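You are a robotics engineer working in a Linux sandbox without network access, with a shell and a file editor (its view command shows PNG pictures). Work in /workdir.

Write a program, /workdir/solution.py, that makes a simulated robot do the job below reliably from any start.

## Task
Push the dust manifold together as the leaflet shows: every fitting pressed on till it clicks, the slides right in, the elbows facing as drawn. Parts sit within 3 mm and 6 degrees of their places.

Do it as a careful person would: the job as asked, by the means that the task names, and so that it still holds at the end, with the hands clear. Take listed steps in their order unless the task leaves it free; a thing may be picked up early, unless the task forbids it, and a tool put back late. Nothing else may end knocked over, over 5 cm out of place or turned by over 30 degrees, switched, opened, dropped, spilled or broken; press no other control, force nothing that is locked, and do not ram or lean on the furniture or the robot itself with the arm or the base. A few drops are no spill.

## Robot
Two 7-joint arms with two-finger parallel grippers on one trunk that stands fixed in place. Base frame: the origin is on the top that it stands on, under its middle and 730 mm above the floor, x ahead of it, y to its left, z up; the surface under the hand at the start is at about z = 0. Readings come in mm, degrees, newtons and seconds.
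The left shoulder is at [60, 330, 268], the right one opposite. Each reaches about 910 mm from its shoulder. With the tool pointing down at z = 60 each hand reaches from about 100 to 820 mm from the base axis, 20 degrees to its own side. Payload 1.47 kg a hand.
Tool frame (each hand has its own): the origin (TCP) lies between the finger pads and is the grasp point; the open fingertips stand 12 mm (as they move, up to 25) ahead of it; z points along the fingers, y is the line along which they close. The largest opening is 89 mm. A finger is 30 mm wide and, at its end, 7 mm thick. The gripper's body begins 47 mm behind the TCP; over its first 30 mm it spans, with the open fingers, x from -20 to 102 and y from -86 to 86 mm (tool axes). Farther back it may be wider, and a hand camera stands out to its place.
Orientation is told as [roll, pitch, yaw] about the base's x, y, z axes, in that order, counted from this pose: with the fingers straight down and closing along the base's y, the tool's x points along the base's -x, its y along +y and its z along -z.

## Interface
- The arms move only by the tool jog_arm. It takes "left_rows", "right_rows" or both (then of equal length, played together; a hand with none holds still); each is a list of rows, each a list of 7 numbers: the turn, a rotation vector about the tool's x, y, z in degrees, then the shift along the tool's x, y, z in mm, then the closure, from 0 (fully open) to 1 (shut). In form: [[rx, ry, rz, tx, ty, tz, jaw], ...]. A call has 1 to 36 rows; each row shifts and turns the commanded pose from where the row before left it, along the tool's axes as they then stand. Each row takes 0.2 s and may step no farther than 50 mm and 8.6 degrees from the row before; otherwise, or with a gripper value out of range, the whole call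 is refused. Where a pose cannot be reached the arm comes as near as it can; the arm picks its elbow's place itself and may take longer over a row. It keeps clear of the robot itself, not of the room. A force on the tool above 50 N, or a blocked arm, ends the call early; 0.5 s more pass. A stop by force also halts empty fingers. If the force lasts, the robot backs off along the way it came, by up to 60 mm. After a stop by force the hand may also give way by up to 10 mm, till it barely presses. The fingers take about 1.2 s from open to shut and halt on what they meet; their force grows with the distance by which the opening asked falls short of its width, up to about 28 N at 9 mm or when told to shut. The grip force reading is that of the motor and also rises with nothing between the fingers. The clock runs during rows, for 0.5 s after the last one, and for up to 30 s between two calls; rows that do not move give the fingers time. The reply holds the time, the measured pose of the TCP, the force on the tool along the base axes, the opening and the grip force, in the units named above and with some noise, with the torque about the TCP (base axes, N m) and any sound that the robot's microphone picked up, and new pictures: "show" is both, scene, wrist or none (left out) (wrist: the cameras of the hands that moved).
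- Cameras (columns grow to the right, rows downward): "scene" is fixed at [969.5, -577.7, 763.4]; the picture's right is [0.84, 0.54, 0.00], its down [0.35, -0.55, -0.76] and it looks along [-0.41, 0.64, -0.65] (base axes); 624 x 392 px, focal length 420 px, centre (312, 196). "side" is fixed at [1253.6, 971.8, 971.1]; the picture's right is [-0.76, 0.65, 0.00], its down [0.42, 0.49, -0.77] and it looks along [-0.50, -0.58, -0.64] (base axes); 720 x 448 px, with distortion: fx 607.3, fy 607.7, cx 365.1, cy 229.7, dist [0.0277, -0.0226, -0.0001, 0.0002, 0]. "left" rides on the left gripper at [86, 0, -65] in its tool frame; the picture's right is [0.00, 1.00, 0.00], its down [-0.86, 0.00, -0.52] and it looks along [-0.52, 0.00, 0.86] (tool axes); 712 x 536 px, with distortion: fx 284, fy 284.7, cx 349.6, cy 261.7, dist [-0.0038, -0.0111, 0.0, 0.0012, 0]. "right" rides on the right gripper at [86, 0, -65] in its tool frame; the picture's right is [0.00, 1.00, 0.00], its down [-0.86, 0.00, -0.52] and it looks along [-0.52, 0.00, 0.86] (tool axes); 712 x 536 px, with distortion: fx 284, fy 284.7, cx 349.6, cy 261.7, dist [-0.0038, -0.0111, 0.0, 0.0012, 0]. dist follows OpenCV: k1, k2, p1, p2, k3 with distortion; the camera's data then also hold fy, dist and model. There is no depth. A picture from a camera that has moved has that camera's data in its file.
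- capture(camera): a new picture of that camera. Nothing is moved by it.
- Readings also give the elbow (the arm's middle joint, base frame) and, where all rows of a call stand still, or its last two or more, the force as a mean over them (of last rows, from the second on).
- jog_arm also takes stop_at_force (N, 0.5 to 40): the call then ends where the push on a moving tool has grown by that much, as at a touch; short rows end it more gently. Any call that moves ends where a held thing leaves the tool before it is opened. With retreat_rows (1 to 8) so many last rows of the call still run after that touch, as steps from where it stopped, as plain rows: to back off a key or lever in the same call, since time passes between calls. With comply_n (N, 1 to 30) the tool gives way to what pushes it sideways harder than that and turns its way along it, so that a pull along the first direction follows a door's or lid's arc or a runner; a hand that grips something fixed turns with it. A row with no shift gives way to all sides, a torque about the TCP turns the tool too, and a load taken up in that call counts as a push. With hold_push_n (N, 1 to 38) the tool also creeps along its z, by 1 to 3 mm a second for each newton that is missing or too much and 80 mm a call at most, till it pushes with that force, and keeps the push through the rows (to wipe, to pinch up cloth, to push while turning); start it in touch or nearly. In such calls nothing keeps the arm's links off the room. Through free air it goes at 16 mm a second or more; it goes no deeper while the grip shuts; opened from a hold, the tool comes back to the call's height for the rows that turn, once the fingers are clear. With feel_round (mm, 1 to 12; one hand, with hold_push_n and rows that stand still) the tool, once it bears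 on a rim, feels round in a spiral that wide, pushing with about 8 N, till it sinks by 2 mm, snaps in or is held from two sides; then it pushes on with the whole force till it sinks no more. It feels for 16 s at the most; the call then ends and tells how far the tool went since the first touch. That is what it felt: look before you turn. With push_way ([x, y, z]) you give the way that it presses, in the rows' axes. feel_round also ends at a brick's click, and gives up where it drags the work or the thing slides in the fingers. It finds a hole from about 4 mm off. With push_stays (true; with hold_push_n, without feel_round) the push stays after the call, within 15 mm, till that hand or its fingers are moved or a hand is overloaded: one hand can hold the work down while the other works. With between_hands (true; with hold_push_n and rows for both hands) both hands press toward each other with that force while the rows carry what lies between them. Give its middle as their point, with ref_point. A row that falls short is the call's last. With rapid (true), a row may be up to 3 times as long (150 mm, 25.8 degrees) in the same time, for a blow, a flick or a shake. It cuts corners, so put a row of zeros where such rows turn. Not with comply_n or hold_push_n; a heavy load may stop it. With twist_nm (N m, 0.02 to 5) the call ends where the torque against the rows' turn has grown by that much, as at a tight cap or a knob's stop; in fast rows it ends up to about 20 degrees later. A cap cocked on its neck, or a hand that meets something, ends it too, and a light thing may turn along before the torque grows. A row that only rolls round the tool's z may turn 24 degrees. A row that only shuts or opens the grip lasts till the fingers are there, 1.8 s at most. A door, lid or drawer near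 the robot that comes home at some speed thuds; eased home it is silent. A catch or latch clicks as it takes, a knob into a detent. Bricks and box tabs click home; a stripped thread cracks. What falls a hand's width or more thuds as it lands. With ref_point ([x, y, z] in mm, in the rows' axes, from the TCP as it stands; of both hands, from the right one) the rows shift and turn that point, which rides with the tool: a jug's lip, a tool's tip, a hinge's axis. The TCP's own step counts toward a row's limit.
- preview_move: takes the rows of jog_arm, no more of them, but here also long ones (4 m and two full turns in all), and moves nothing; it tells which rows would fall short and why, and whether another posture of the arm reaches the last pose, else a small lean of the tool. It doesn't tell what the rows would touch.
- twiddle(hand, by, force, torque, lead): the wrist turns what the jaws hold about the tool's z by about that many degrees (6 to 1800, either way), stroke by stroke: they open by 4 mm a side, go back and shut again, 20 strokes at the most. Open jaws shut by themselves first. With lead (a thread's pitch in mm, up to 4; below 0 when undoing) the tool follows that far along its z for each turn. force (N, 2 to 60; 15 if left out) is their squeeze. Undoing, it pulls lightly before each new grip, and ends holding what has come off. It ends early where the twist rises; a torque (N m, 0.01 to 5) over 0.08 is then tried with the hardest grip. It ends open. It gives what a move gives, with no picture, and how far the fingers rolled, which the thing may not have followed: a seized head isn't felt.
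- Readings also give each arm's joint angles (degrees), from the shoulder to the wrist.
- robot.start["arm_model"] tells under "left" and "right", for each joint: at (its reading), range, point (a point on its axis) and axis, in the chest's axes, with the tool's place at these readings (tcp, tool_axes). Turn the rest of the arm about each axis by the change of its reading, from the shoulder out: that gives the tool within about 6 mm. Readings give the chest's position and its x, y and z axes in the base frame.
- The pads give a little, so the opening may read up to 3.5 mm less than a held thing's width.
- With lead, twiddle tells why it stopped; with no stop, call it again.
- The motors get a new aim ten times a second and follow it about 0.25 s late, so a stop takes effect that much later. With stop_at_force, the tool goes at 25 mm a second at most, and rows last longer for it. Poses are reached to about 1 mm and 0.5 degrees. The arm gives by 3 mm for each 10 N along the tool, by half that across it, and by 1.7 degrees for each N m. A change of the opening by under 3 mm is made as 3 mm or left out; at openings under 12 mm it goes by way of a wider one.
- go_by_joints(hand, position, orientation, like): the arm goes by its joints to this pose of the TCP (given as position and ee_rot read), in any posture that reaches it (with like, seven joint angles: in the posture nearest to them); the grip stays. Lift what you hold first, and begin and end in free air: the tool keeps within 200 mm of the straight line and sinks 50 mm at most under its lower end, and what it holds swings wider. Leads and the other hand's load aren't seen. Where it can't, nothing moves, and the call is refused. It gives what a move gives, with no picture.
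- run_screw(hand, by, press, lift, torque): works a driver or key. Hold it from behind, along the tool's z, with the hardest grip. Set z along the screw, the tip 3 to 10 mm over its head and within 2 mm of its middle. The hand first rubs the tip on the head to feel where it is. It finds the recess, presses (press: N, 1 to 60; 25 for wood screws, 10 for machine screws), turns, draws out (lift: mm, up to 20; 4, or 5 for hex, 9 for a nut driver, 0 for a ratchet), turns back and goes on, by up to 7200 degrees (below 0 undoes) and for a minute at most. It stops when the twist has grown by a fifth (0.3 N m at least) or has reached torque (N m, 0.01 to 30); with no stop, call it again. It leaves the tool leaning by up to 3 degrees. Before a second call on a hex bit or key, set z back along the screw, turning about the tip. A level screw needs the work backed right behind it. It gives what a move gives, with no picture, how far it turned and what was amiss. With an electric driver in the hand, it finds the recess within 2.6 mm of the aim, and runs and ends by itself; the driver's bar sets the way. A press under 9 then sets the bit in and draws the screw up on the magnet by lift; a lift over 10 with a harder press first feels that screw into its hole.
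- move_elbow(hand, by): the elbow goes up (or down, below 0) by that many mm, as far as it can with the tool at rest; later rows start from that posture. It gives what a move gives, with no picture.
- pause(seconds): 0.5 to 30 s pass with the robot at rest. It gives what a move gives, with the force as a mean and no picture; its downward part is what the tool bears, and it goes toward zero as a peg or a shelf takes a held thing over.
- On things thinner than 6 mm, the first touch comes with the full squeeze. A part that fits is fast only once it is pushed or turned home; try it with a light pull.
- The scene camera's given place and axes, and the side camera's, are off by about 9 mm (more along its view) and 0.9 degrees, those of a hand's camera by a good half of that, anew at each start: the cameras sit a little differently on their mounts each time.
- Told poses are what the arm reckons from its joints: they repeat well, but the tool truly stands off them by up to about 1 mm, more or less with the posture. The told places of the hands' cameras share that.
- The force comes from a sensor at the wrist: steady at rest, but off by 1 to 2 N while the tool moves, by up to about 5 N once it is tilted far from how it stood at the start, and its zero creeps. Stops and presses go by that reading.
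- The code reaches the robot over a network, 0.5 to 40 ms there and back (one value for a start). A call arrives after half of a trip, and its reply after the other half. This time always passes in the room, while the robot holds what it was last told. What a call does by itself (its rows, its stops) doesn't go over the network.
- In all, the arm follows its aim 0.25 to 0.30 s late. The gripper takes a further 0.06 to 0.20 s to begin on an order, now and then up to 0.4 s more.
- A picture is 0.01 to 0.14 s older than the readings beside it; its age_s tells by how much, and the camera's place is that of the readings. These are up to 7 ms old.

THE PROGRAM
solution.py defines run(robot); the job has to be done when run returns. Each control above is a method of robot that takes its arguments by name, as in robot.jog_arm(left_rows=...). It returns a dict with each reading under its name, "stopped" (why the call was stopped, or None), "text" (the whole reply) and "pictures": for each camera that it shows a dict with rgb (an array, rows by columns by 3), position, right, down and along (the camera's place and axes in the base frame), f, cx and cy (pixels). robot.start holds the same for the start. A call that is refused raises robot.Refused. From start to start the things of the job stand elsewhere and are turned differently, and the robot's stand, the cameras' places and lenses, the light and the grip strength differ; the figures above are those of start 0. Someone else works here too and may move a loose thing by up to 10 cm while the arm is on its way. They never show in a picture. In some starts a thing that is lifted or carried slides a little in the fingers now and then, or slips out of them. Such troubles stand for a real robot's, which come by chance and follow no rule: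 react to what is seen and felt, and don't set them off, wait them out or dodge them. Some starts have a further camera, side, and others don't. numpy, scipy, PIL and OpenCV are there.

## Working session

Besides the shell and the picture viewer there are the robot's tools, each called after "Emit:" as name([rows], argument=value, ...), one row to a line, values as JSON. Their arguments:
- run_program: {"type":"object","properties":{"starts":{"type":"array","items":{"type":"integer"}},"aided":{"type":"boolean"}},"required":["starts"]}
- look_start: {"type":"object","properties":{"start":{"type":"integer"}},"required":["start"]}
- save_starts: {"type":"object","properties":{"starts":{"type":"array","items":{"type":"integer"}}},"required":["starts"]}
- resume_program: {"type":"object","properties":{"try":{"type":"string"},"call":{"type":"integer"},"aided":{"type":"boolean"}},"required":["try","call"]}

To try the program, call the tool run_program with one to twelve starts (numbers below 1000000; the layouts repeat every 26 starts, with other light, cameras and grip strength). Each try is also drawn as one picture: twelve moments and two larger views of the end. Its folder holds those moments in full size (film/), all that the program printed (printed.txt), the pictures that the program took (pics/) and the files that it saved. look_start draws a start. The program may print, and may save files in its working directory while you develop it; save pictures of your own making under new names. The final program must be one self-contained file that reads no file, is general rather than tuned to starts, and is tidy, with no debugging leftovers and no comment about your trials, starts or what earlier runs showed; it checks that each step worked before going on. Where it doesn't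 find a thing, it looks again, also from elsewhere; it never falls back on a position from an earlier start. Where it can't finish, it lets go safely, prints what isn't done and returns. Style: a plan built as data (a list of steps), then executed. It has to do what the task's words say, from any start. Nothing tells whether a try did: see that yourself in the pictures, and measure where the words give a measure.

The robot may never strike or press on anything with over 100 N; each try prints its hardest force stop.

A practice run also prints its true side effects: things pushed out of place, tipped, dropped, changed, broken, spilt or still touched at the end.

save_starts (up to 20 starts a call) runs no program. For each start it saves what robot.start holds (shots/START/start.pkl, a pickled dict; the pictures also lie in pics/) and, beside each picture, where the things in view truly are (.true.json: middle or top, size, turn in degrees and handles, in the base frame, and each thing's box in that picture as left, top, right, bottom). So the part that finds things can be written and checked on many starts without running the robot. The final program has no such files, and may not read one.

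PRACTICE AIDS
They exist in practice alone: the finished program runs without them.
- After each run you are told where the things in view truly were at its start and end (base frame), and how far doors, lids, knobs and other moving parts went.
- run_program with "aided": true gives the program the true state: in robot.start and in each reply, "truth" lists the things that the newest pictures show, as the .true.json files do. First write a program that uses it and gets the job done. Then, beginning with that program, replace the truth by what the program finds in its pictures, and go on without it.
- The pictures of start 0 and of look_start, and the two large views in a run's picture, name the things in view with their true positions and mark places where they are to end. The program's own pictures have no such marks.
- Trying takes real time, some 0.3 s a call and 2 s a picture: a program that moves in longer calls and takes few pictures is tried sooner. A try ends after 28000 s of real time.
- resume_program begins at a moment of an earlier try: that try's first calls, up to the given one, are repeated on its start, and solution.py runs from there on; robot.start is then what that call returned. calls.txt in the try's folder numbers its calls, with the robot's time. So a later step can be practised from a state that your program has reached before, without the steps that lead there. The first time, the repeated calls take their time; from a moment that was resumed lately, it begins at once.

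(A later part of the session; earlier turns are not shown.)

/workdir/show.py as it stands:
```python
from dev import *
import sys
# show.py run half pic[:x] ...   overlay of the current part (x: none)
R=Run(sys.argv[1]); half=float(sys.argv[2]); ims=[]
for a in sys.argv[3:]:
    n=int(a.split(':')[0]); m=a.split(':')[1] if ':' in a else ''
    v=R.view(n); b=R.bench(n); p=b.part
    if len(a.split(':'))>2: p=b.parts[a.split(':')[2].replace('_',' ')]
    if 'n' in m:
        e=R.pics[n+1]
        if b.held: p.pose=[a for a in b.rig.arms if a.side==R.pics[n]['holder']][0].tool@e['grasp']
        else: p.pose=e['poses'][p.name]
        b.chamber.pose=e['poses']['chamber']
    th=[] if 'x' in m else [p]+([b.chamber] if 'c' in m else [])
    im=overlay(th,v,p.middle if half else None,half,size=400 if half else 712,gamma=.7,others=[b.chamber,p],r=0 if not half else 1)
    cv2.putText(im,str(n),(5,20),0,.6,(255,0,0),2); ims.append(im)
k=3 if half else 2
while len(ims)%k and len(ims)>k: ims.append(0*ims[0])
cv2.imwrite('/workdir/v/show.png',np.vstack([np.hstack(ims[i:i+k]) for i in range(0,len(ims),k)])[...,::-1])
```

```bash
cd /workdir && wc -l src/*.py && cat src/j_job.py
```

```text
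   109 src/a_geometry.py
   196 src/b_shapes.py
   188 src/c_things.py
   195 src/d_body.py
   375 src/e_arm.py
   240 src/f_vision.py
   131 src/g_find.py
   321 src/h_bench.py
   307 src/i_plan.py
   446 src/j_job.py
  2508 total


# ---------------------------------------------------------------- handling a part

def difference(part, a, b):
    """By how many mm and degrees two poses of a part differ."""
    change = inverse(a) @ b
    angle = angle_between(change[:3, 2], Z) if part.is_round else np.linalg.norm(rotvec_of(change[:3, :3]))
    return np.linalg.norm(carry(change, part.shape.middle) - part.shape.middle), angle


def spun_like(part, seat):
    """The seat, which for a round part is turned about its axis as the part is."""
    return pose(seat[:3, 3], swing(part.pose[:3, 2], seat[:3, 2]) @ part.pose[:3, :3]) if part.is_round else seat


class Fitter:
    """Takes one part to its seat. While a hand holds it, its grasp is its pose in that tool's frame."""

    def __init__(self, bench, part):
        self.bench, self.rig, self.part = bench, bench.rig, part
        self.planner = Planner(bench, part)
        self.grips, self.holder, self.grasp, self.width, self.lay = self.planner.grips, None, None, None, None
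        self.trouble = f"the {part.name} does not get to its seat"

    @property
    def held(self):
        tool = self.holder.tool
        return replace(self.part, pose=tool @ self.grasp, stiffness=PINCHED, axes=tool[:3, :3], in_shadow=True)

    def pictures(self, *arms):
        return self.bench.balanced([arm.look() for arm in arms])

    def refit(self, part, views, others, margin=.08):
        """A fit that keeps near the part's pose, unless one farther off is better borne out by a margin."""
        near = best_fits(part, [part.pose], views, others, CLOSING_IN)[0]
        far = near if near[0] > .55 else fit_near(part, views, others)
        sureness, fit = far if far[0] > max(near[0], SURE) + margin else near
        return sureness, replace(fit, pose=spun_like(part, fit.pose))

    def sighting(self, arm, expected):
        """The part's pose as the hand that is about to take it sees it."""
        views, others = self.pictures(arm), self.bench.things(but=self.part)
        if views[0].sees(carry(expected, self.part.shape.hull), others).mean() < .35:
            return expected
        sureness, fit = self.refit(replace(self.part, pose=expected, stiffness=KNOWN, in_shadow=True), views, others)
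        shift, angle = difference(self.part, expected, fit.pose)
        if sureness < DOUBTFUL or shift > 10 or angle > 8:
            raise Halt(f"the {self.part.name} is not where it was")
        return fit.pose

    def take(self, hold):
        """Closes a hand on the part, coming up to it gently; gives the force that the free hand read."""
        arm, width = hold.arm, self.grips.widths[hold.grip]
        arm.open_to(width + PLAY)
        arm.go(backed(hold.tool, STAND_OFF), hold.empty_posture)
        seen, zero = self.sighting(arm, hold.at), arm.force
        tool = seen @ self.grips.tools[hold.grip]
        arm.follow([backed(tool, back) for back in (45, 25, 10, 0)], 6)
        if np.linalg.norm(arm.tool[:3, 3] - tool[:3, 3]) < 3.5:
            arm.open_to(0)
        if not max(width - 6, 1) < arm.opening < width + 4:
            self.withdraw(arm, width)
            raise Halt(f"the {self.part.name} could not be gripped")
        self.holder, self.grasp, self.width = arm, inverse(arm.tool) @ seen, width
        return zero

    def withdraw(self, arm, width, tool=None):
        """Opens a hand and backs it off, from where it is or from a pose close by."""
        arm.load = NO_BALLS
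        arm.open_to(width + PLAY)
        if tool is not None:
            arm.retreat(tool)
        arm.retreat(backed(arm.aim, STAND_OFF))

    def release(self, tool=None):
        arm, self.part.pose, self.holder = self.holder, self.held.pose, None
        self.withdraw(arm, self.width, tool)

    def notice_loss(self):
        """Where the fingers have shut on nothing, the part is looked for under them from now on."""
        if self.holder and self.holder.opening < np.clip(self.width - 8, 1, 10):
            under = self.held.middle * (X + Y)
            self.part.pose = resting(self.part.shape, self.held.pose[None, :3, :3], (under + self.bench.floor_at(under) * Z)[None])[0]
            self.holder.load, self.holder = NO_BALLS, None
            return True
        return False

    def check_grasp(self, *helpers):
        """Sees how the part sits in the fingers now, and with a helper's camera also where its seat is; gives the seat."""
        if self.notice_loss():
            raise Halt(f"the {self.part.name} slipped out of the fingers")
        arm, views, others = self.holder, self.pictures(self.holder, *filter(None, helpers)), self.bench.things(but=self.part)
        manifold = self.bench.manifold_in(views, self.held) if helpers else self.bench.chamber
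        fit = self.refit(self.held, views[:1], others)[1]
        for view in views[1:]:
            sureness, seen = fit_in(view, fit, [manifold])
            if sureness > FAIRLY_SURE and np.linalg.norm(miss := fit.middle - seen.middle) > 2:
                manifold.pose, view.told = shifted(manifold.pose, miss), shifted(view.told, miss)
            fit = self.refit(fit, views, [manifold, self.bench.leaflet], .04)[1]
            refine([manifold, fit], views, (2, 1.4, 1, .7, .5), [manifold, fit, self.bench.leaflet], also=[view])
        self.grasp = inverse(arm.tool) @ fit.pose
        arm.load = balls_at(14 * np.unique(np.round(carry(self.grasp, self.part.shape.cloud) / 14), axis=0), 11)
        return spun_like(fit, self.bench.seat_of(self.part, manifold))

    def pick_up(self, hold):
        """Takes the part and lifts it, after a light pull has shown that it is free."""
        arm, self.rig.obstacles = hold.arm, self.bench.obstacles()
        hold.make_way()
        zero = self.take(hold)
        start, self.lay = arm.aim, self.held.pose
        arm.move(shifted(start, 4 * Z), step=2)
        self.part.held_fast = (zero - arm.force)[2] > 4.5
        if self.part.held_fast:
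            arm.move(start)
            self.release()
            raise Halt(f"the {self.part.name} does not come free")
        self.part.pose, self.rig.obstacles = None, self.bench.obstacles(but=self.part)
        arm.move(shifted(start, LIFT * Z), step=7)
        self.check_grasp()

    def carry_to(self, at, near):
        """Takes the part through free air to a pose, with the arm near a given posture."""
        arm, tool = self.holder, at @ inverse(self.grasp)
        (posture,), (reached,) = arm.linkage.solve(tool[None], near[None])
        arm.go(tool, posture if reached else None)

    def hand_over(self, given, taken):
        self.carry_to(given.at, given.full_posture)
        self.check_grasp()
        giver, width = self.holder, self.width
        shift, angle = difference(self.part, self.grasp, inverse(self.grips.tools[given.grip]))
        if shift > 8 or angle > 15:
            raise Halt(f"the {self.part.name} has slid in the fingers")
        self.take(replace(taken, at=self.held.pose @ inverse(given.at) @ taken.at))
        self.withdraw(giver, width)
        self.check_grasp()
        giver.park()

    def as_held(self, find_holds):
        """The best hold of the arm that has the part, with the grip as it truly is; None if there is none."""
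        holds = find_holds([self.grips.add(inverse(self.grasp), self.width)])
        return next((hold for hold in holds if hold.arm is self.holder), None)

    def set_down(self, hold):
        hold.make_way()
        self.carry_to(shifted(hold.at, LIFT * Z), hold.full_posture)
        self.check_grasp()
        self.holder.move(shifted(hold.at, 8 * Z) @ inverse(self.grasp), step=3, stop_at_force=5)
        self.holder.feel_along(-26 * Z, 3, step=1)
        self.release()

    def call_helper(self, seat):
        """Brings the other hand to where its camera sees the held part from another side; None if it gets nowhere."""
        arm, part, tool = self.holder, self.held, seat @ inverse(self.grasp)
        arm.claim = np.vstack([carry_balls(backed(tool, back), rough_gripper_balls(self.width + PLAY)) for back in (0, STAND_OFF)])
        rays = Shape.SIGHTS[abs(Shape.SIGHTS[:, 2] + .5) < .35]
        points, body = carry(part.pose, evenly(part.shape.creases, 40)), arm.outline()
        merits = np.sin(np.radians(angle_between(rays, part.middle - carry(arm.tool, HAND_CAMERA[:3, 3]))))
        merits *= 1.5 + rays[:, :2] @ unit((part.middle - arm.other.linkage.shoulder)[:2]) / 2
        for i, eye in enumerate(part.middle - 210 * rays):
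            hidden = cut_by_balls(points, eye, body)
            for thing in (self.bench.chamber, self.bench.leaflet):
                hidden |= thing.shape.hides(carry(inverse(thing.pose), points), carry(inverse(thing.pose), eye))
            merits[i] *= 1 - hidden.mean()
        rays = rays[np.argsort(-merits)]
        there = arm.other.aim_at(part.middle, rays[:12], 210) or arm.other.aim_at(part.middle, rays[:24], 300)
        arm.claim = NO_BALLS
        return arm.other if there else None

    def line_up(self, helper, offset):
        """Brings the part close to its seat shifted by an offset in the chamber's axes; gives the seat."""
        for _ in range(3):
            seat = self.check_grasp(helper)
            goal = shifted(seat, self.bench.chamber.pose[:3, :3] @ offset)
            shift, angle = difference(self.part, self.held.pose, goal)
            if np.linalg.norm((goal - self.held.pose)[:2, 3]) > 20 or angle > 15:
                raise Halt(f"the {self.part.name} or its seat has moved")
            tool = goal @ inverse(self.grasp)
            if self.holder.follow([tool], 5) and (self.rig.leaning or self.holder.would_touch(tool)):
                raise Halt(f"the {self.holder.side} arm has no room to line up the {self.part.name}")
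            if shift < 3.5 and angle < 3:
                break
        return seat

    def press_on(self, helper):
        """Sets the held part on its stub and pushes it down until it clicks or starts to slide in the fingers."""
        arm = self.holder
        for feeling in (0, 0, 3, 5):
            seat = self.line_up(helper, (STUB + 12) * Z)
            start, zero, tool = arm.aim, arm.force, seat @ inverse(self.grasp)
            if not arm.follow([shifted(tool, (STUB + above) * Z) for above in (8, 5, 2.5)], 4, step=1.5):
                arm.feel_along(-(STUB + 1) * Z, 4, step=1)
            arm.ease(-Z, shifted(tool, -2.5 * Z), 5, zero, step=1)
            if feeling and (arm.tool - tool)[2, 3] > STUB - 4:
                arm.press(-Z, 10, feel_round=feeling)
            miss = (arm.tool - tool)[:3, 3]
            if miss[2] < STUB - 4 and np.linalg.norm(miss[:2]) < 4 + feeling / 2:
                if np.linalg.norm(inverse(self.grasp)[:2, 3]) < self.part.shape.high[1] + 4:
                    arm.ease(-Z, shifted(tool, -2.5 * Z), 30, zero, step=2.5)
                if self.rig.clicks or difference(self.part, self.check_grasp(helper), self.held.pose)[0] < 6:
                    return shifted(arm.aim, max((tool - arm.tool)[2, 3], 0) * Z)
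            arm.retreat(shifted(arm.aim, (start - arm.aim)[2, 3] * Z))
        raise Halt(f"the {self.part.name} does not go on to its stub")

    def slide_in(self, helper):
        """Feeds the held slide into its slot and pushes it to its stop, too lightly to move the chamber."""
        arm, travel = self.holder, 2 * self.part.radius + 20
        for error in (0 * Z, 0 * Z, 1.5 * X, -1.5 * X, 1.2 * Z, -1.2 * Z, 3 * X, -3 * X):
            seat = self.line_up(helper, error - travel * Y)
            zero, inward, tool = arm.force, seat[:3, 1], shifted(seat, seat[:3, :3] @ error) @ inverse(self.grasp)
            arm.follow([shifted(tool, (ahead - travel) * inward) for ahead in (2, 4.5)], 3, step=1.2)
            arm.ease(inward, shifted(tool, 1.5 * inward), 4.5, zero, step=1.5)
            short = (tool - arm.tool)[:3, 3] @ inward
            if short < 7:
                return arm.aim
            arm.retreat(shifted(arm.aim, (short - travel) * inward))
        raise Halt(f"the {self.part.name} does not go into its slot")

    def seat(self, planned):
        """Puts the held part on its seat and lets it go there; gives pictures of how it sits."""
        arm, hold, sliding = self.holder, self.as_held(self.planner.on_seat), self.part.kind == "slide"
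        if hold is None and difference(self.part, self.grasp, inverse(self.grips.tools[planned.grip]))[0] > 3:
            raise Halt(f"the {self.part.name} has slid in the fingers")
        hold = hold or planned
        hold.make_way()
        self.carry_to(shifted(hold.at, hold.route[-1]), hold.full_posture)
        start = shifted(hold.at, hold.route[1] if sliding else (STUB + 12) * Z)
        above = arm.aim
        try:
            arm.move(start @ inverse(self.grasp), step=4, stop_at_force=5)
            helper, self.rig.clicks = self.call_helper(hold.at), 0
            slack = self.slide_in(helper) if sliding else self.press_on(helper)
        except Halt:
            arm.retreat(shifted(arm.aim, (above - arm.aim)[2, 3] * Z))
            raise
        self.release(slack)
        return self.pictures(arm, *filter(None, [helper]))

    def push_on(self):
        """Takes a slide that is part way in its slot by its knob and pushes it on to its stop; tells whether a hand could."""
        picks = self.planner.picks()
        if not picks:
            return False
        arm, self.rig.obstacles = picks[0].arm, self.bench.obstacles()
        picks[0].make_way()
        zero, seat = self.take(picks[0]), self.bench.seat_of(self.part)
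        arm.ease(seat[:3, 1], shifted(seat, 2 * seat[:3, 1]) @ inverse(self.grasp), 5, zero, step=1.5)
        self.release()
        return True

    def press_home(self):
        """Bears on the part from above with the fingertips, or squeezes a slide into its gate; tells whether a hand could."""
        self.rig.obstacles = self.bench.obstacles(but=self.part)
        holds = self.planner.presses()
        if not holds:
            return False
        hold, arm, self.rig.obstacles = holds[0], holds[0].arm, self.bench.obstacles()
        hold.make_way()
        arm.open_to(self.part.crown.width)
        arm.go(backed(hold.tool, STAND_OFF), hold.empty_posture)
        tool = shifted(hold.tool, (self.part.pose - hold.at)[:3, 3] * (X + Y) / 2)
        tool = inverse(self.bench.chamber.pose) @ tool
        tool, start, zero = self.bench.manifold_in(self.pictures(arm), self.part).pose @ tool, arm.aim, arm.force
        arm.follow([backed(shifted(tool, 8 * Z), back) for back in (32, 12, 0)], 5)
        if arm.tool[2, 3] - tool[2, 3] < 10:
            arm.feel_along(-8 * Z, 4, step=1)
            if self.part.kind == "slide":
                arm.open_to(2 * self.part.radius + 32)
                self.part.held_fast = 35 < arm.opening - 2 * self.part.radius < 38.7
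                arm.open_to(self.part.crown.width)
            else:
                arm.ease(-Z, shifted(tool, -8 * Z), 38, zero, step=2.5)
        arm.retreat(start)
        return True

    def inspect(self, views):
        """Corrects the pose of the part at its seat; gives its offset in the seat's axes, and by what angle it is off."""
        manifold = self.bench.manifold_in(views, self.part)
        seat = self.bench.seat_of(self.part, manifold)
        starts = [spun_like(self.part, seat), manifold.pose @ inverse(self.bench.chamber.pose) @ self.part.pose]
        fit = best_fits(replace(self.part, stiffness=KNOWN, in_shadow=True), starts, views, [manifold], CLOSING_IN)[0][1]
        sureness, fit = self.refit(fit, views, [manifold])
        if sureness < DOUBTFUL and not self.rig.clicks:
            raise Halt(f"the {self.part.name} is not seen on its seat")
        self.part.pose = self.bench.chamber.pose @ inverse(manifold.pose) @ (fit.pose if sureness > DOUBTFUL else seat)
        return self.offset()

    def offset(self):
        seat = self.bench.seat_of(self.part)
        return carry(inverse(seat), self.part.middle) - self.part.shape.middle, difference(self.part, seat, self.part.pose)[1]

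    def is_started(self, slack=0.0):
        """Whether the part stands on its stub, or has its blade in its slot."""
        (x, y, z), angle = self.offset()
        if self.part.kind == "slide":
            return np.hypot(x, z) < 5 + slack and -2 * self.part.radius - 12 < y < 4 + slack and angle < 10
        return np.hypot(x, y) < 4 + slack and abs(z) < 8 + slack and angle < 7

    def is_askew(self):
        """Whether the part is turned so far on its stub that it had better be set on anew, while tries are left."""
        turned = azimuth_of((inverse(self.bench.seat_of(self.part)) @ self.part.pose)[:3, 0])
        return not self.part.is_round and abs(turned) > min(3 + .7 * len(self.part.failures), 5.5)

    def finish(self, views):
        """Checks the part on its seat and presses it home where it isn't yet; tells whether it is."""
        sliding = self.part.kind == "slide"
        for pressed in range(4 if sliding else 3):
            if pressed:
                near = not sliding or self.offset()[0][1] > -8
                if not (near and self.press_home() or sliding and self.push_on()):
                    break
                ahead = azimuth_of(self.part.middle - self.bench.nearest_arms(self.part.middle)[0].linkage.shoulder)
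                views = self.bench.look_closely(self.part.middle, [ahead - 55, ahead + 55])
            offset, _ = self.inspect(views)
            if self.rig.clicks and not sliding:
                return True
            if not self.is_started():
                break
            if self.part.held_fast and np.linalg.norm(offset) < 3 or sliding and offset[1] > -1.2:
                return True
            if not sliding and self.is_askew():
                break
        return False

    def let_go(self):
        """Puts a part that is still in a hand on a free spot: upright, as it lay or as it hangs; or else on what is under it."""
        if self.notice_loss() or self.holder is None:
            return
        self.rig.obstacles = self.bench.obstacles(but=self.part)
        stands = list(self.planner.stands([self.holder.linkage.shoulder], self.lay, pose(rotation=TOOL_DOWN) @ self.grasp))
        for drop, poses in product((0, 14), stands):
            hold = self.as_held(lambda grips: self.planner.on_bench(shifted(poses, drop * Z), grips))
            with suppress(Halt):
                if hold:
                    self.set_down(hold)
            if self.notice_loss() or self.holder is None:
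                return
        self.holder.follow([shifted(self.holder.tool, -down * Z) for down in np.arange(10, self.held.middle[2], 10)], 4)
        self.release()

    def carry_out(self, move):
        """Makes a move; tells whether the part is home after it. Whatever happens, the hands are empty afterward."""
        try:
            self.pick_up(hold := move.holds[0])
            if len(move.holds) > 2:
                self.hand_over(move.holds[1], hold := move.holds[2])
            hold = move.holds[-1]
            if not move.seats:
                self.set_down(hold)
            elif not self.finish(self.seat(hold)):
                raise Halt(f"the {self.part.name} does not go home")
            return move.seats
        except SETBACKS as setback:
            self.trouble = str(setback)
            self.part.failures.append(hold)
            self.let_go()
            return False

    def make_room(self):
        """Puts aside a part that keeps the fingers from this one; tells whether there was such a part."""
        for other in self.planner.in_the_way():
            mover = Fitter(self.bench, other)
            self.bench.locate(other)
            if move := mover.planner.aside():
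                mover.carry_out(move)
                return True
        return False

    def fit(self):
        self.rig.clicks = 0
        for _ in range(8):
            views = self.bench.locate(self.part)
            if self.is_started(slack=5):
                if self.finish(views):
                    return self.bench.fix(self.part)
                if self.part.kind == "slide" and self.is_started():
                    break
            known = self.part.kind != "gate" or self.bench.find_slot(self.part, views)
            move = known and self.planner.next_move() or self.planner.aside()
            if move is None and not self.make_room():
                raise Halt(f"the hands find no way to take the {self.part.name} to its seat")
            if move and self.carry_out(move):
                return self.bench.fix(self.part)
        raise Halt(self.trouble)


# ---------------------------------------------------------------- the plan

@dataclass
class Step:
    """What to do, with which part, and in which of the leaflet's pictures."""
    picture: int
    action: str
    part: str = ""


def make_plan():
    colours = "blue", "yellow", "red"
    return [Step(1, "survey"), Step(2, "fit", "adaptor"), Step(2, "fit", "cap"),
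            *(Step(3, "fit", f"{colour} gate") for colour in colours),
            *(Step(4, "fit", f"{colour} slide") for colour in colours),
            *(Step(5, "fit", f"{SIZES[colour]} riser") for colour in colours),
            *(Step(6, "fit", f"{SIZES[colour]} elbow") for colour in colours),
            Step(7, "stand_clear")]


class Job:
    def __init__(self, robot):
        self.rig = Rig(robot)
        self.bench, self.surveyed = Bench(self.rig), False

    def survey(self, _):
        self.bench.take_stock(self.bench.first_look() + self.bench.tour())
        self.surveyed = True

    def fit(self, step):
        part = self.bench.parts[step.part]
        if not self.surveyed:
            raise Halt("the bench has not been made out")
        if part.mate and not self.bench.parts[part.mate].fitted:
            raise Halt(f"the {part.mate} is not on")
        Fitter(self.bench, part).fit()

    def stand_clear(self, _):
        self.rig.obstacles = self.bench.obstacles()
        for arm in self.rig.arms:
            arm.park()

    def trouble_with(self, step):
        try:
            getattr(self, step.action)(step)
        except SETBACKS as setback:
            return str(setback)
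        return None


def run(robot):
    job, undone = Job(robot), []
    for _, steps in groupby(make_plan(), lambda step: step.picture):
        put_off = [step for step in steps if job.trouble_with(step)]
        undone += [(step, trouble) for step in put_off if (trouble := job.trouble_with(step))]
    for step, trouble in undone:
        print(f"Not done: {step.action} {step.part}: {trouble}")
    if not undone:
        print("The manifold is complete.")
```

```bash
cd /workdir && python show.py runs/040_start214 1 110:n 111:n 112:n 113:n 2>&1 | tail -3; sed -n 904,965p runs/039_start188/log.txt | cut -c1-200
```

```text
    s.dir=glob.glob(f'/workdir/runs/*{d}')[0]; s.pics={}; s.steps={}; f=open(s.dir+'/states.pkl','rb')
          ~~~~~~~~~~~~~~~~~~~~~~~~~~~~~~~~^^^
IndexError: list index out of range
 > fit large riser
   > confirm large riser
     . #630 879s go_ r [739.9, -215.0, 595.7] F [-0.2, 0.5, -0.5] w 35.3  dq 1  hardest press of base, trunk or arm so far: 59 N stops so far: 3
     . #631 881s go_ r [398.6, -241.0, 789.3] F [-0.2, 1.1, -0.5] w 35.3  dq 2  hardest press of base, trunk or arm so far: 59 N stops so far: 3
     . #632 882s go_ l [463.9, 136.2, 191.0] F [1.5, 0.5, 0.6] w 43.0  dq 0  hardest press of base, trunk or arm so far: 59 N stops so far: 3
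     . #633 888s go_ l [371.8, 465.8, 117.8] F [1.2, 0.7, -0.6] w 43.0  dq 2  hardest press of base, trunk or arm so far: 59 N stops so far: 3
     . #634 PIC 116 left
     . #635 895s go_ l [391.1, 305.8, 131.8] F [2.4, 2.0, 0.5] w 43.0  dq 3  hardest press of base, trunk or arm so far: 59 N stops so far: 3
     . #636 896s go_ l [397.4, 302.2, 109.6] F [2.4, 1.8, 0.7] w 43.0  dq 3  hardest press of base, trunk or arm so far: 59 N stops so far: 3
     . #637 PIC 117 left
     < confirm 0.65 True  
   > next_move
     < next_move  4.1 l40/52 l40/45 
   > pick_up 
     . #638 899s jog l [397.3, 302.3, 109.2] F [2.3, 1.7, 0.7] w 51.1    hardest press of base, trunk or arm so far: 59 N stops so far: 3
     . #639 900s go_ l [390.0, 305.3, 131.2] F [2.5, 1.6, 0.5] w 51.1  dq 0  hardest press of base, trunk or arm so far: 59 N stops so far: 3
     . #640 902s go_ l [346.4, 465.1, 159.9] F [0.8, 0.5, -0.1] w 51.1  dq 1  hardest press of base, trunk or arm so far: 59 N stops so far: 3
     . #641 903s go_ l [347.1, 464.5, 79.8] F [0.9, 0.4, 0.1] w 51.1  dq 1  hardest press of base, trunk or arm so far: 59 N stops so far: 3
     > sighting 
       . #642 PIC 118 left
       < sighting 0.69 [0.2 0.5 0.1] [-0.2 -0.1 -0. ] 
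     . #643 905s jog l [342.0, 449.8, 67.1] F [1.1, 0.7, -0.2] w 51.1 stop=6   hardest press of base, trunk or arm so far: 59 N stops so far: 3
     . #644 907s jog l [338.9, 433.0, 54.6] F [1.1, 0.6, 0.0] w 51.1 stop=6   hardest press of base, trunk or arm so far: 59 N stops so far: 3
     . #645 908s jog l [337.3, 422.3, 46.1] F [1.2, 0.6, 0.2] w 51.1 stop=6   hardest press of base, trunk or arm so far: 59 N stops so far: 3
     . #646 910s jog l [335.0, 414.2, 39.8] F [1.0, 0.4, -0.3] w 51.1 stop=6   hardest press of base, trunk or arm so far: 59 N stops so far: 3
     . #647 912s jog l [335.0, 414.3, 39.7] F [1.3, 0.7, 0.0] w 39.9    hardest press of base, trunk or arm so far: 59 N stops so far: 3
     . #648 913s jog l [335.2, 414.2, 43.9] F [1.0, 0.6, -0.5] w 39.9    hardest press of base, trunk or arm so far: 59 N stops so far: 3
     . #649 915s jog l [334.9, 415.0, 102.9] F [0.9, 0.8, -0.5] w 23.4   STOP stopped in row 10 (left hand): the held thing left the tool; the commanded pose is now the measured one hardest press of b
     > check_grasp
       . #650 PIC 119 left
       < check_grasp 0.11 0.18 [0.  0.1 1.3] [ 0.1  0.4 -0. ]  
   > seat 
     . #651 916s go_ l [368.0, 384.4, 110.3] F [1.7, 0.6, 0.0] w 0.0  dq 2  hardest press of base, trunk or arm so far: 59 N stops so far: 3
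     . #652 918s go_ l [437.6, 331.4, 138.5] F [2.1, 1.3, 0.3] w 0.0  dq 2  hardest press of base, trunk or arm so far: 59 N stops so far: 3
     . #653 919s go_ l [511.7, 216.4, 192.9] F [2.3, 1.5, 0.4] w 0.0  dq 1  hardest press of base, trunk or arm so far: 59 N stops so far: 3
     . #654 920s go_ l [531.5, 133.6, 230.8] F [1.9, 1.9, 0.0] w 0.0  dq 3  hardest press of base, trunk or arm so far: 59 N stops so far: 3
     . #655 921s go_ l [532.0, 39.6, 275.6] F [1.6, 2.4, -0.3] w 0.0  dq 1  hardest press of base, trunk or arm so far: 59 N stops so far: 3
     . #656 922s go_ l [532.0, 39.8, 236.8] F [1.8, 2.0, 0.3] w 0.0  dq 1  hardest press of base, trunk or arm so far: 59 N stops so far: 3
     . #657 924s jog l [531.9, 39.5, 191.2] F [1.6, 1.8, 0.4] w 0.0 stop=5   hardest press of base, trunk or arm so far: 59 N stops so far: 3
     > call_helper 
       . #658 930s go_ r [-12.5, 87.0, 637.9] F [-0.1, 0.8, -0.2] w 35.3  dq 2 like [ 94. -36.   8. 109. -13.  51. -27.] got [ 92. -36.   9. 109. -12.  51. -28.]  hardest press of base, trunk or arm s
       . #659 931s go_ r [10.3, 44.6, 471.6] F [0.2, 0.5, 0.0] w 35.3  dq 3 like [ 98. -35.  -4. 118.   6.  72. -26.] got [ 95. -36.  -2. 118.   8.  72. -27.]  hardest press of base, trunk or arm so f
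       . #660 933s go_ r [251.9, 21.5, 327.3] F [0.1, 0.6, -0.4] w 35.3  dq 1  hardest press of base, trunk or arm so far: 59 N stops so far: 3
       . #661 935s go_ r [310.3, 63.7, 210.5] F [0.3, 0.4, 0.0] w 35.3  dq 3  hardest press of base, trunk or arm so far: 59 N stops so far: 3
       . #662 936s go_ r [333.9, 35.4, 248.1] F [-0.3, 0.2, -0.6] w 35.3  dq 1  hardest press of base, trunk or arm so far: 59 N stops so far: 3
       < call_helper  angle 67 cpu 3
     > press_on 
       > check_grasp 
         !! HALT check_grasp the large riser slipped out of the fingers 
     . #663 938s jog l [531.9, 40.0, 235.6] F [1.6, 1.8, 0.5] w 0.0 stop=8   hardest press of base, trunk or arm so far: 59 N stops so far: 3
   > let_go
   > confirm large riser
     . #664 941s go_ r [251.6, 22.0, 327.6] F [0.0, 0.4, -0.3] w 35.3  dq 4  hardest press of base, trunk or arm so far: 59 N stops so far: 3
     . #665 943s go_ r [10.6, 44.7, 473.4] F [0.1, 0.8, 0.3] w 35.3  dq 3 like [ 98. -35.  -4. 118.   6.  72. -26.] got [ 95. -35.  -2. 117.   8.  72. -27.]  hardest press of base, trunk or arm so far
     . #666 945s go_ r [232.1, -23.3, 788.6] F [-0.2, 0.8, -0.2] w 35.3  dq 4  hardest press of base, trunk or arm so far: 59 N stops so far: 3
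     . #667 950s go_ l [562.1, 65.0, 263.3] F [0.9, 0.5, -0.3] w 0.0  dq 2  hardest press of base, trunk or arm so far: 59 N stops so far: 3
     . #668 950s go_ l [561.3, 64.7, 224.1] F [1.0, 0.8, -0.5] w 0.0  dq 2  hardest press of base, trunk or arm so far: 59 N stops so far: 3
     . #669 PIC 120 left
     . #670 956s go_ l [534.7, 43.2, 226.5] F [1.5, 1.4, -0.1] w 0.0  dq 6  hardest press of base, trunk or arm so far: 59 N stops so far: 3
     . #671 PIC 121 left
     . #672 958s go_ l [556.6, 59.7, 224.2] F [2.1, 1.2, 0.2] w 0.0  dq 1  hardest press of base, trunk or arm so far: 59 N stops so far: 3
     . #673 PIC 122 left
```

```bash
cd /workdir && cat src/c_things.py
```

```text
# ---------------------------------------------------------------- the things on the bench

# How strongly a fit resists each shift and turn away from the pose that it starts from, and each single step.
FREE, LEVEL = (0, 0, 0, 0, 0, 0), (0, 0, 1e12, 1e12, 1e12, 0)
KNOWN, NEAR, STEADY = (10, 10, 10, 6, 6, 6), (1, 1, 1, 10, 10, 10), (3, 3, 3, 80, 80, 30)
PINCHED = .7, 6, .7, 2, .2, 2
DAMPING = .02, .02, .02, .01, .01, .01

# The chamber's ports as x, y and pipe radius, and the heights at which things sit on them.
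PORTS = {"red": (-100, -42, 20), "yellow": (5, -42, 16), "blue": (105, -42, 12.5),
         "cap": (-50, 52, 18), "adaptor": (60, 52, 22.5)}
DECK, FLANGE, STUB, SOCKET, PLATE_TOP = 55, 63, 14, 15, 29
RISER_LENGTHS = {"red": 84, "yellow": 69, "blue": 54}
ELBOW_FACINGS = {"red": 180, "yellow": -90, "blue": 0}
SIZES = {"red": "large", "yellow": "medium", "blue": "small"}


@dataclass(eq=False)
class Thing:
    name: str
    shape: Shape
    pose: np.ndarray = None
    stiffness: tuple = LEVEL
    in_shadow: bool = False
    axes: np.ndarray = field(default_factory=lambda: np.eye(3))
    damping = DAMPING

    @property
    def middle(self):
        return carry(self.pose, self.shape.middle)

    def nudge(self, change):
        self.pose = twist(self.middle, (change.reshape(2, 3) @ self.axes.T).ravel()) @ self.pose


@dataclass(eq=False)
class Part(Thing):
    """A loose part. Its seat is its pose on its mate, or else on the chamber; sits is its pose on the chamber once it is on.

    Sides tells how many turns about z look alike, 0 for all. Its crown is where the fingertips can bear on it
    from above, its leads are other poses that it may have, and its failures are holds that came to nothing.
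    """
    stiffness: tuple = FREE
    kind: str = ""
    colour: str = ""
    radius: float = 0.0
    sides: int = 1
    mate: str = ""
    seat: np.ndarray = None
    handles: tuple = ()
    crown: "Handle" = None
    leads: list = field(default_factory=list)
    failures: list = field(default_factory=list)
    sits: np.ndarray = None
    held_fast: bool = False

    @property
    def fitted(self):
        return self.sits is not None

    @property
    def is_round(self):
        return self.sides == 0


MAKESHIFT = 6.5


@dataclass
class Handle:
    """A place where a part can be pinched, along any of some directions. A makeshift one serves only to put it aside."""
    centre: tuple
    width: float
    directions: np.ndarray
    cost: float = 0.0


def outline(half_x, half_y, z):
    return [(-half_x, -half_y, z), (half_x, -half_y, z), (half_x, half_y, z), (-half_x, half_y, z), (-half_x, -half_y, z)]


def socket(radius, paint):
    """The inside and the outside of a socket, from its floor round its lip."""
    return [(radius + 1, STUB, paint), (radius + 1.3, 0, paint), (radius + 3.35, 0, paint)]


def chamber_shape():
    box = Block((-150, -90, 0), (150, 90, DECK), ("any", "any", "wood"), lines=[outline(149.6, 89.6, DECK)])
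    flange, top = FLANGE - .6, FLANGE + STUB - .2
    return Shape(box, *(Tube([(0, DECK, None), (r + 5.8, DECK, "dark"), (r + 5.8, flange, "dark"), (r - .25, flange, "white"),
                              (r - .25, top, "white"), (r - 3, top, "any"), (r - 3, flange, None), (0, flange, None)], (x, y, 0))
                        for x, y, r in PORTS.values()))


def leaflet_shape():
    lines = [[(-210, 0, 0), (210, 0, 0), (210, 0, 305), (-210, 0, 305), (-210, 0, 0)]]
    lines += [[(-201, 0, z), (201, 0, z)] for z in (145, 279)] + [[(x, 0, 9), (x, 0, 279)] for x in (-100, 0, 100)]
    return Shape(Block((-210, 0, 0), (210, 3, 305), "paper", lines=lines, frame=pose(rotation=turn(-30 * X)), spacing=6),
                 Block((-210, 0, 0), (210, 193, 2), "paper", spacing=6,
                       lines=[[(-210, 0, 2), (-210, 193, 2), (210, 193, 2), (210, 0, 2)]]))


def board_shape():
    return Shape(Block((-125, -155, 0), (125, 155, 9), ("any", "any", "grey"), lines=[outline(125, 155, 9)]))


def pegs_shape():
    return Shape(*(Tube([(0, 9, None), (r, 9, "any"), (r, 22, "peg"), (0, 22, None)], (x, y, 0))
                   for x, y, r in ((60, 0, 14.5), (-60, -40, 10.5), (60, -100, 7))))


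def cap_shape():
    return Shape(Tube([(0, STUB, "green"), *socket(17.5, "green"), (20.85, 20, "green"), (0, 20, None)]))


def adaptor_shape():
    return Shape(Tube([*socket(22, "dark"), (25.35, SOCKET, "dark"), (22, 18.6, "dark"), (17.3, 43.3, "dark"),
                       (16.4, 66, "dark"), (14.6, 66, "dark"), (14.6, 43.3, None), (19.5, STUB, None)]))


def gate_shape(r, paint):
    stub, bore, top = r - .25, r - 3.4, PLATE_TOP + STUB
    return Shape(Tube([*socket(r, paint), (r + 3.35, 14.4, None), (stub, 14.4, None), (stub, 28.8, paint), (stub, top, paint),
                       (bore, top, paint), (bore, 28.8, None), (bore, STUB, None)]),
                 Block((-r - 8, -r - 8.1, 14.4), (r + 8, r + 8.1, 28.8), paint, bore=bore))


def slide_shape(r, paint):
    def face(x, y, z, tip):
        return [[(-x, -y, z), (x, -y, z), (x, y - 4, z), (x - 2, y, tip), (2 - x, y, tip), (-x, y - 4, z), (-x, -y, z)],
                [(-x, y - 4, z), (x, y - 4, z)]]

    side, end = r + 2.25, r + 17.2
    return Shape(Block((-side, -end, 0), (side, end, 4.2), "any", lines=face(side, end, 4.2, 2.6) + face(side - .45, end - .45, 0, 1.6)),
                 Block((-6.6, 1.2 - end, 4.2), (6.6, 16.3 - end, 21.5), paint))


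def riser_shape(r, length, paint):
    return Shape(Tube([*socket(r, "white"), (r + 3.45, 15.4, "white"), (r + .1, 19.2, "white"), (r + .1, 22.6, paint),
                       (r + .1, 31.8, "white"), (r + .1, length + .1, "white"), (r - 2.7, length + .1, "any"),
                       (r - 2.7, 32, None), (r - 2.7, STUB, None)]))


def elbow_shape(r):
    ring = 19.1 + (r + 3) * np.pi / 2
    return Shape(Tube([*socket(r, "grey"), (r + 3.35, 15.2, "grey"), (r, 19.1, "grey"), (r, ring - .1, "dark"),
                       (r + 1.6, ring - .1, "dark"), (r + 1.6, ring + 11.9, "dark"), (r - 3, ring + 11.9, "dark"),
                       (r - 3, ring, None), (r - 3, STUB, None)], bend=(19.1, r + 3)))


def all_parts():
    """The loose parts by name."""
    def port(name):
        return pose((*PORTS[name][:2], FLANGE))

    round_z = level(np.arange(0, 180, 15))
    parts = [Part("cap", cap_shape(), kind="cap", colour="green", sides=0, seat=port("cap"),
                  handles=[Handle(12 * Z, 42.5, [Y])], crown=Handle(20 * Z, 14, [Y])),
             Part("adaptor", adaptor_shape(), kind="adaptor", colour="dark", sides=0, seat=port("adaptor"),
                  handles=[Handle(55 * Z, 35.5, [Y]), Handle(8 * Z, 52, [Y], 1), Handle(33 * Z, 66, [Z], MAKESHIFT)],
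                  crown=Handle(66 * Z, 22, [Y]))]
    for colour, size in SIZES.items():
        r, length = PORTS[colour][2], RISER_LENGTHS[colour]
        gate, riser = f"{colour} gate", f"{size} riser"
        knob, mouth, bend_top = (0, -r - 8.5, 14), (r + 9, 0, r + 22), (-3, 0, 19 + np.sqrt((r + 4) * (3 * r + 2)))
        parts += [
            Part(gate, gate_shape(r, colour), kind="gate", colour=colour, radius=r, sides=4, seat=port(colour),
                 handles=[Handle(22 * Z, 2 * r + 16, [X, Y]), Handle(36 * Z, 2 * r, round_z[::2], .5)],
                 crown=Handle((PLATE_TOP + STUB) * Z, 2 * r - 11, round_z)),
            Part(f"{colour} slide", slide_shape(r, colour), kind="slide", colour=colour, radius=r,
                 mate=gate, seat=pose((0, -13, 19.7)),
                 handles=[Handle(knob, 14, [X]), Handle(knob, 15.5, [Y], .3), Handle((0, -r - 9, 2), 2 * r + 4, [X], 3),
                          *(Handle((side * (r - 3), r + 4, 2.1), 4.2, [Z], 5) for side in (-1, 1))],
                 crown=Handle((0, 2, 1), 2 * r + 48, [Y])),
            Part(riser, riser_shape(r, length, colour), kind="riser", colour=colour, radius=r, sides=0,
                 mate=gate, seat=pose(PLATE_TOP * Z),
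                 handles=[Handle((length - 15) * Z, 2 * r, [Y]), Handle((length / 2 + 6) * Z, 2 * r, [Y]),
                          Handle(8 * Z, 2 * r + 7, [Y], 1.5), Handle(length / 2 * Z, length, [Z], MAKESHIFT)],
                 crown=Handle(length * Z, 2 * r - 11, [Y])),
            Part(f"{size} elbow", elbow_shape(r), kind="elbow", colour="dark", radius=r,
                 mate=riser, seat=pose((length - STUB) * Z, turn(ELBOW_FACINGS[colour] * Z)),
                 handles=[Handle(8 * Z, 2 * r + 7, round_z), Handle((5.75, 0, 19), 2 * r + 18.5, [X], .5),
                          Handle(mouth, 2 * r + 3, round_z @ turn(90 * Y), 1.6),
                          Handle((5.8, 0, r + 11.8), (4 * r + 42) / np.sqrt(2), [unit(X + Z)], MAKESHIFT)],
                 crown=Handle(bend_top, 0, [X]))]
    return {part.name: part for part in parts}
```

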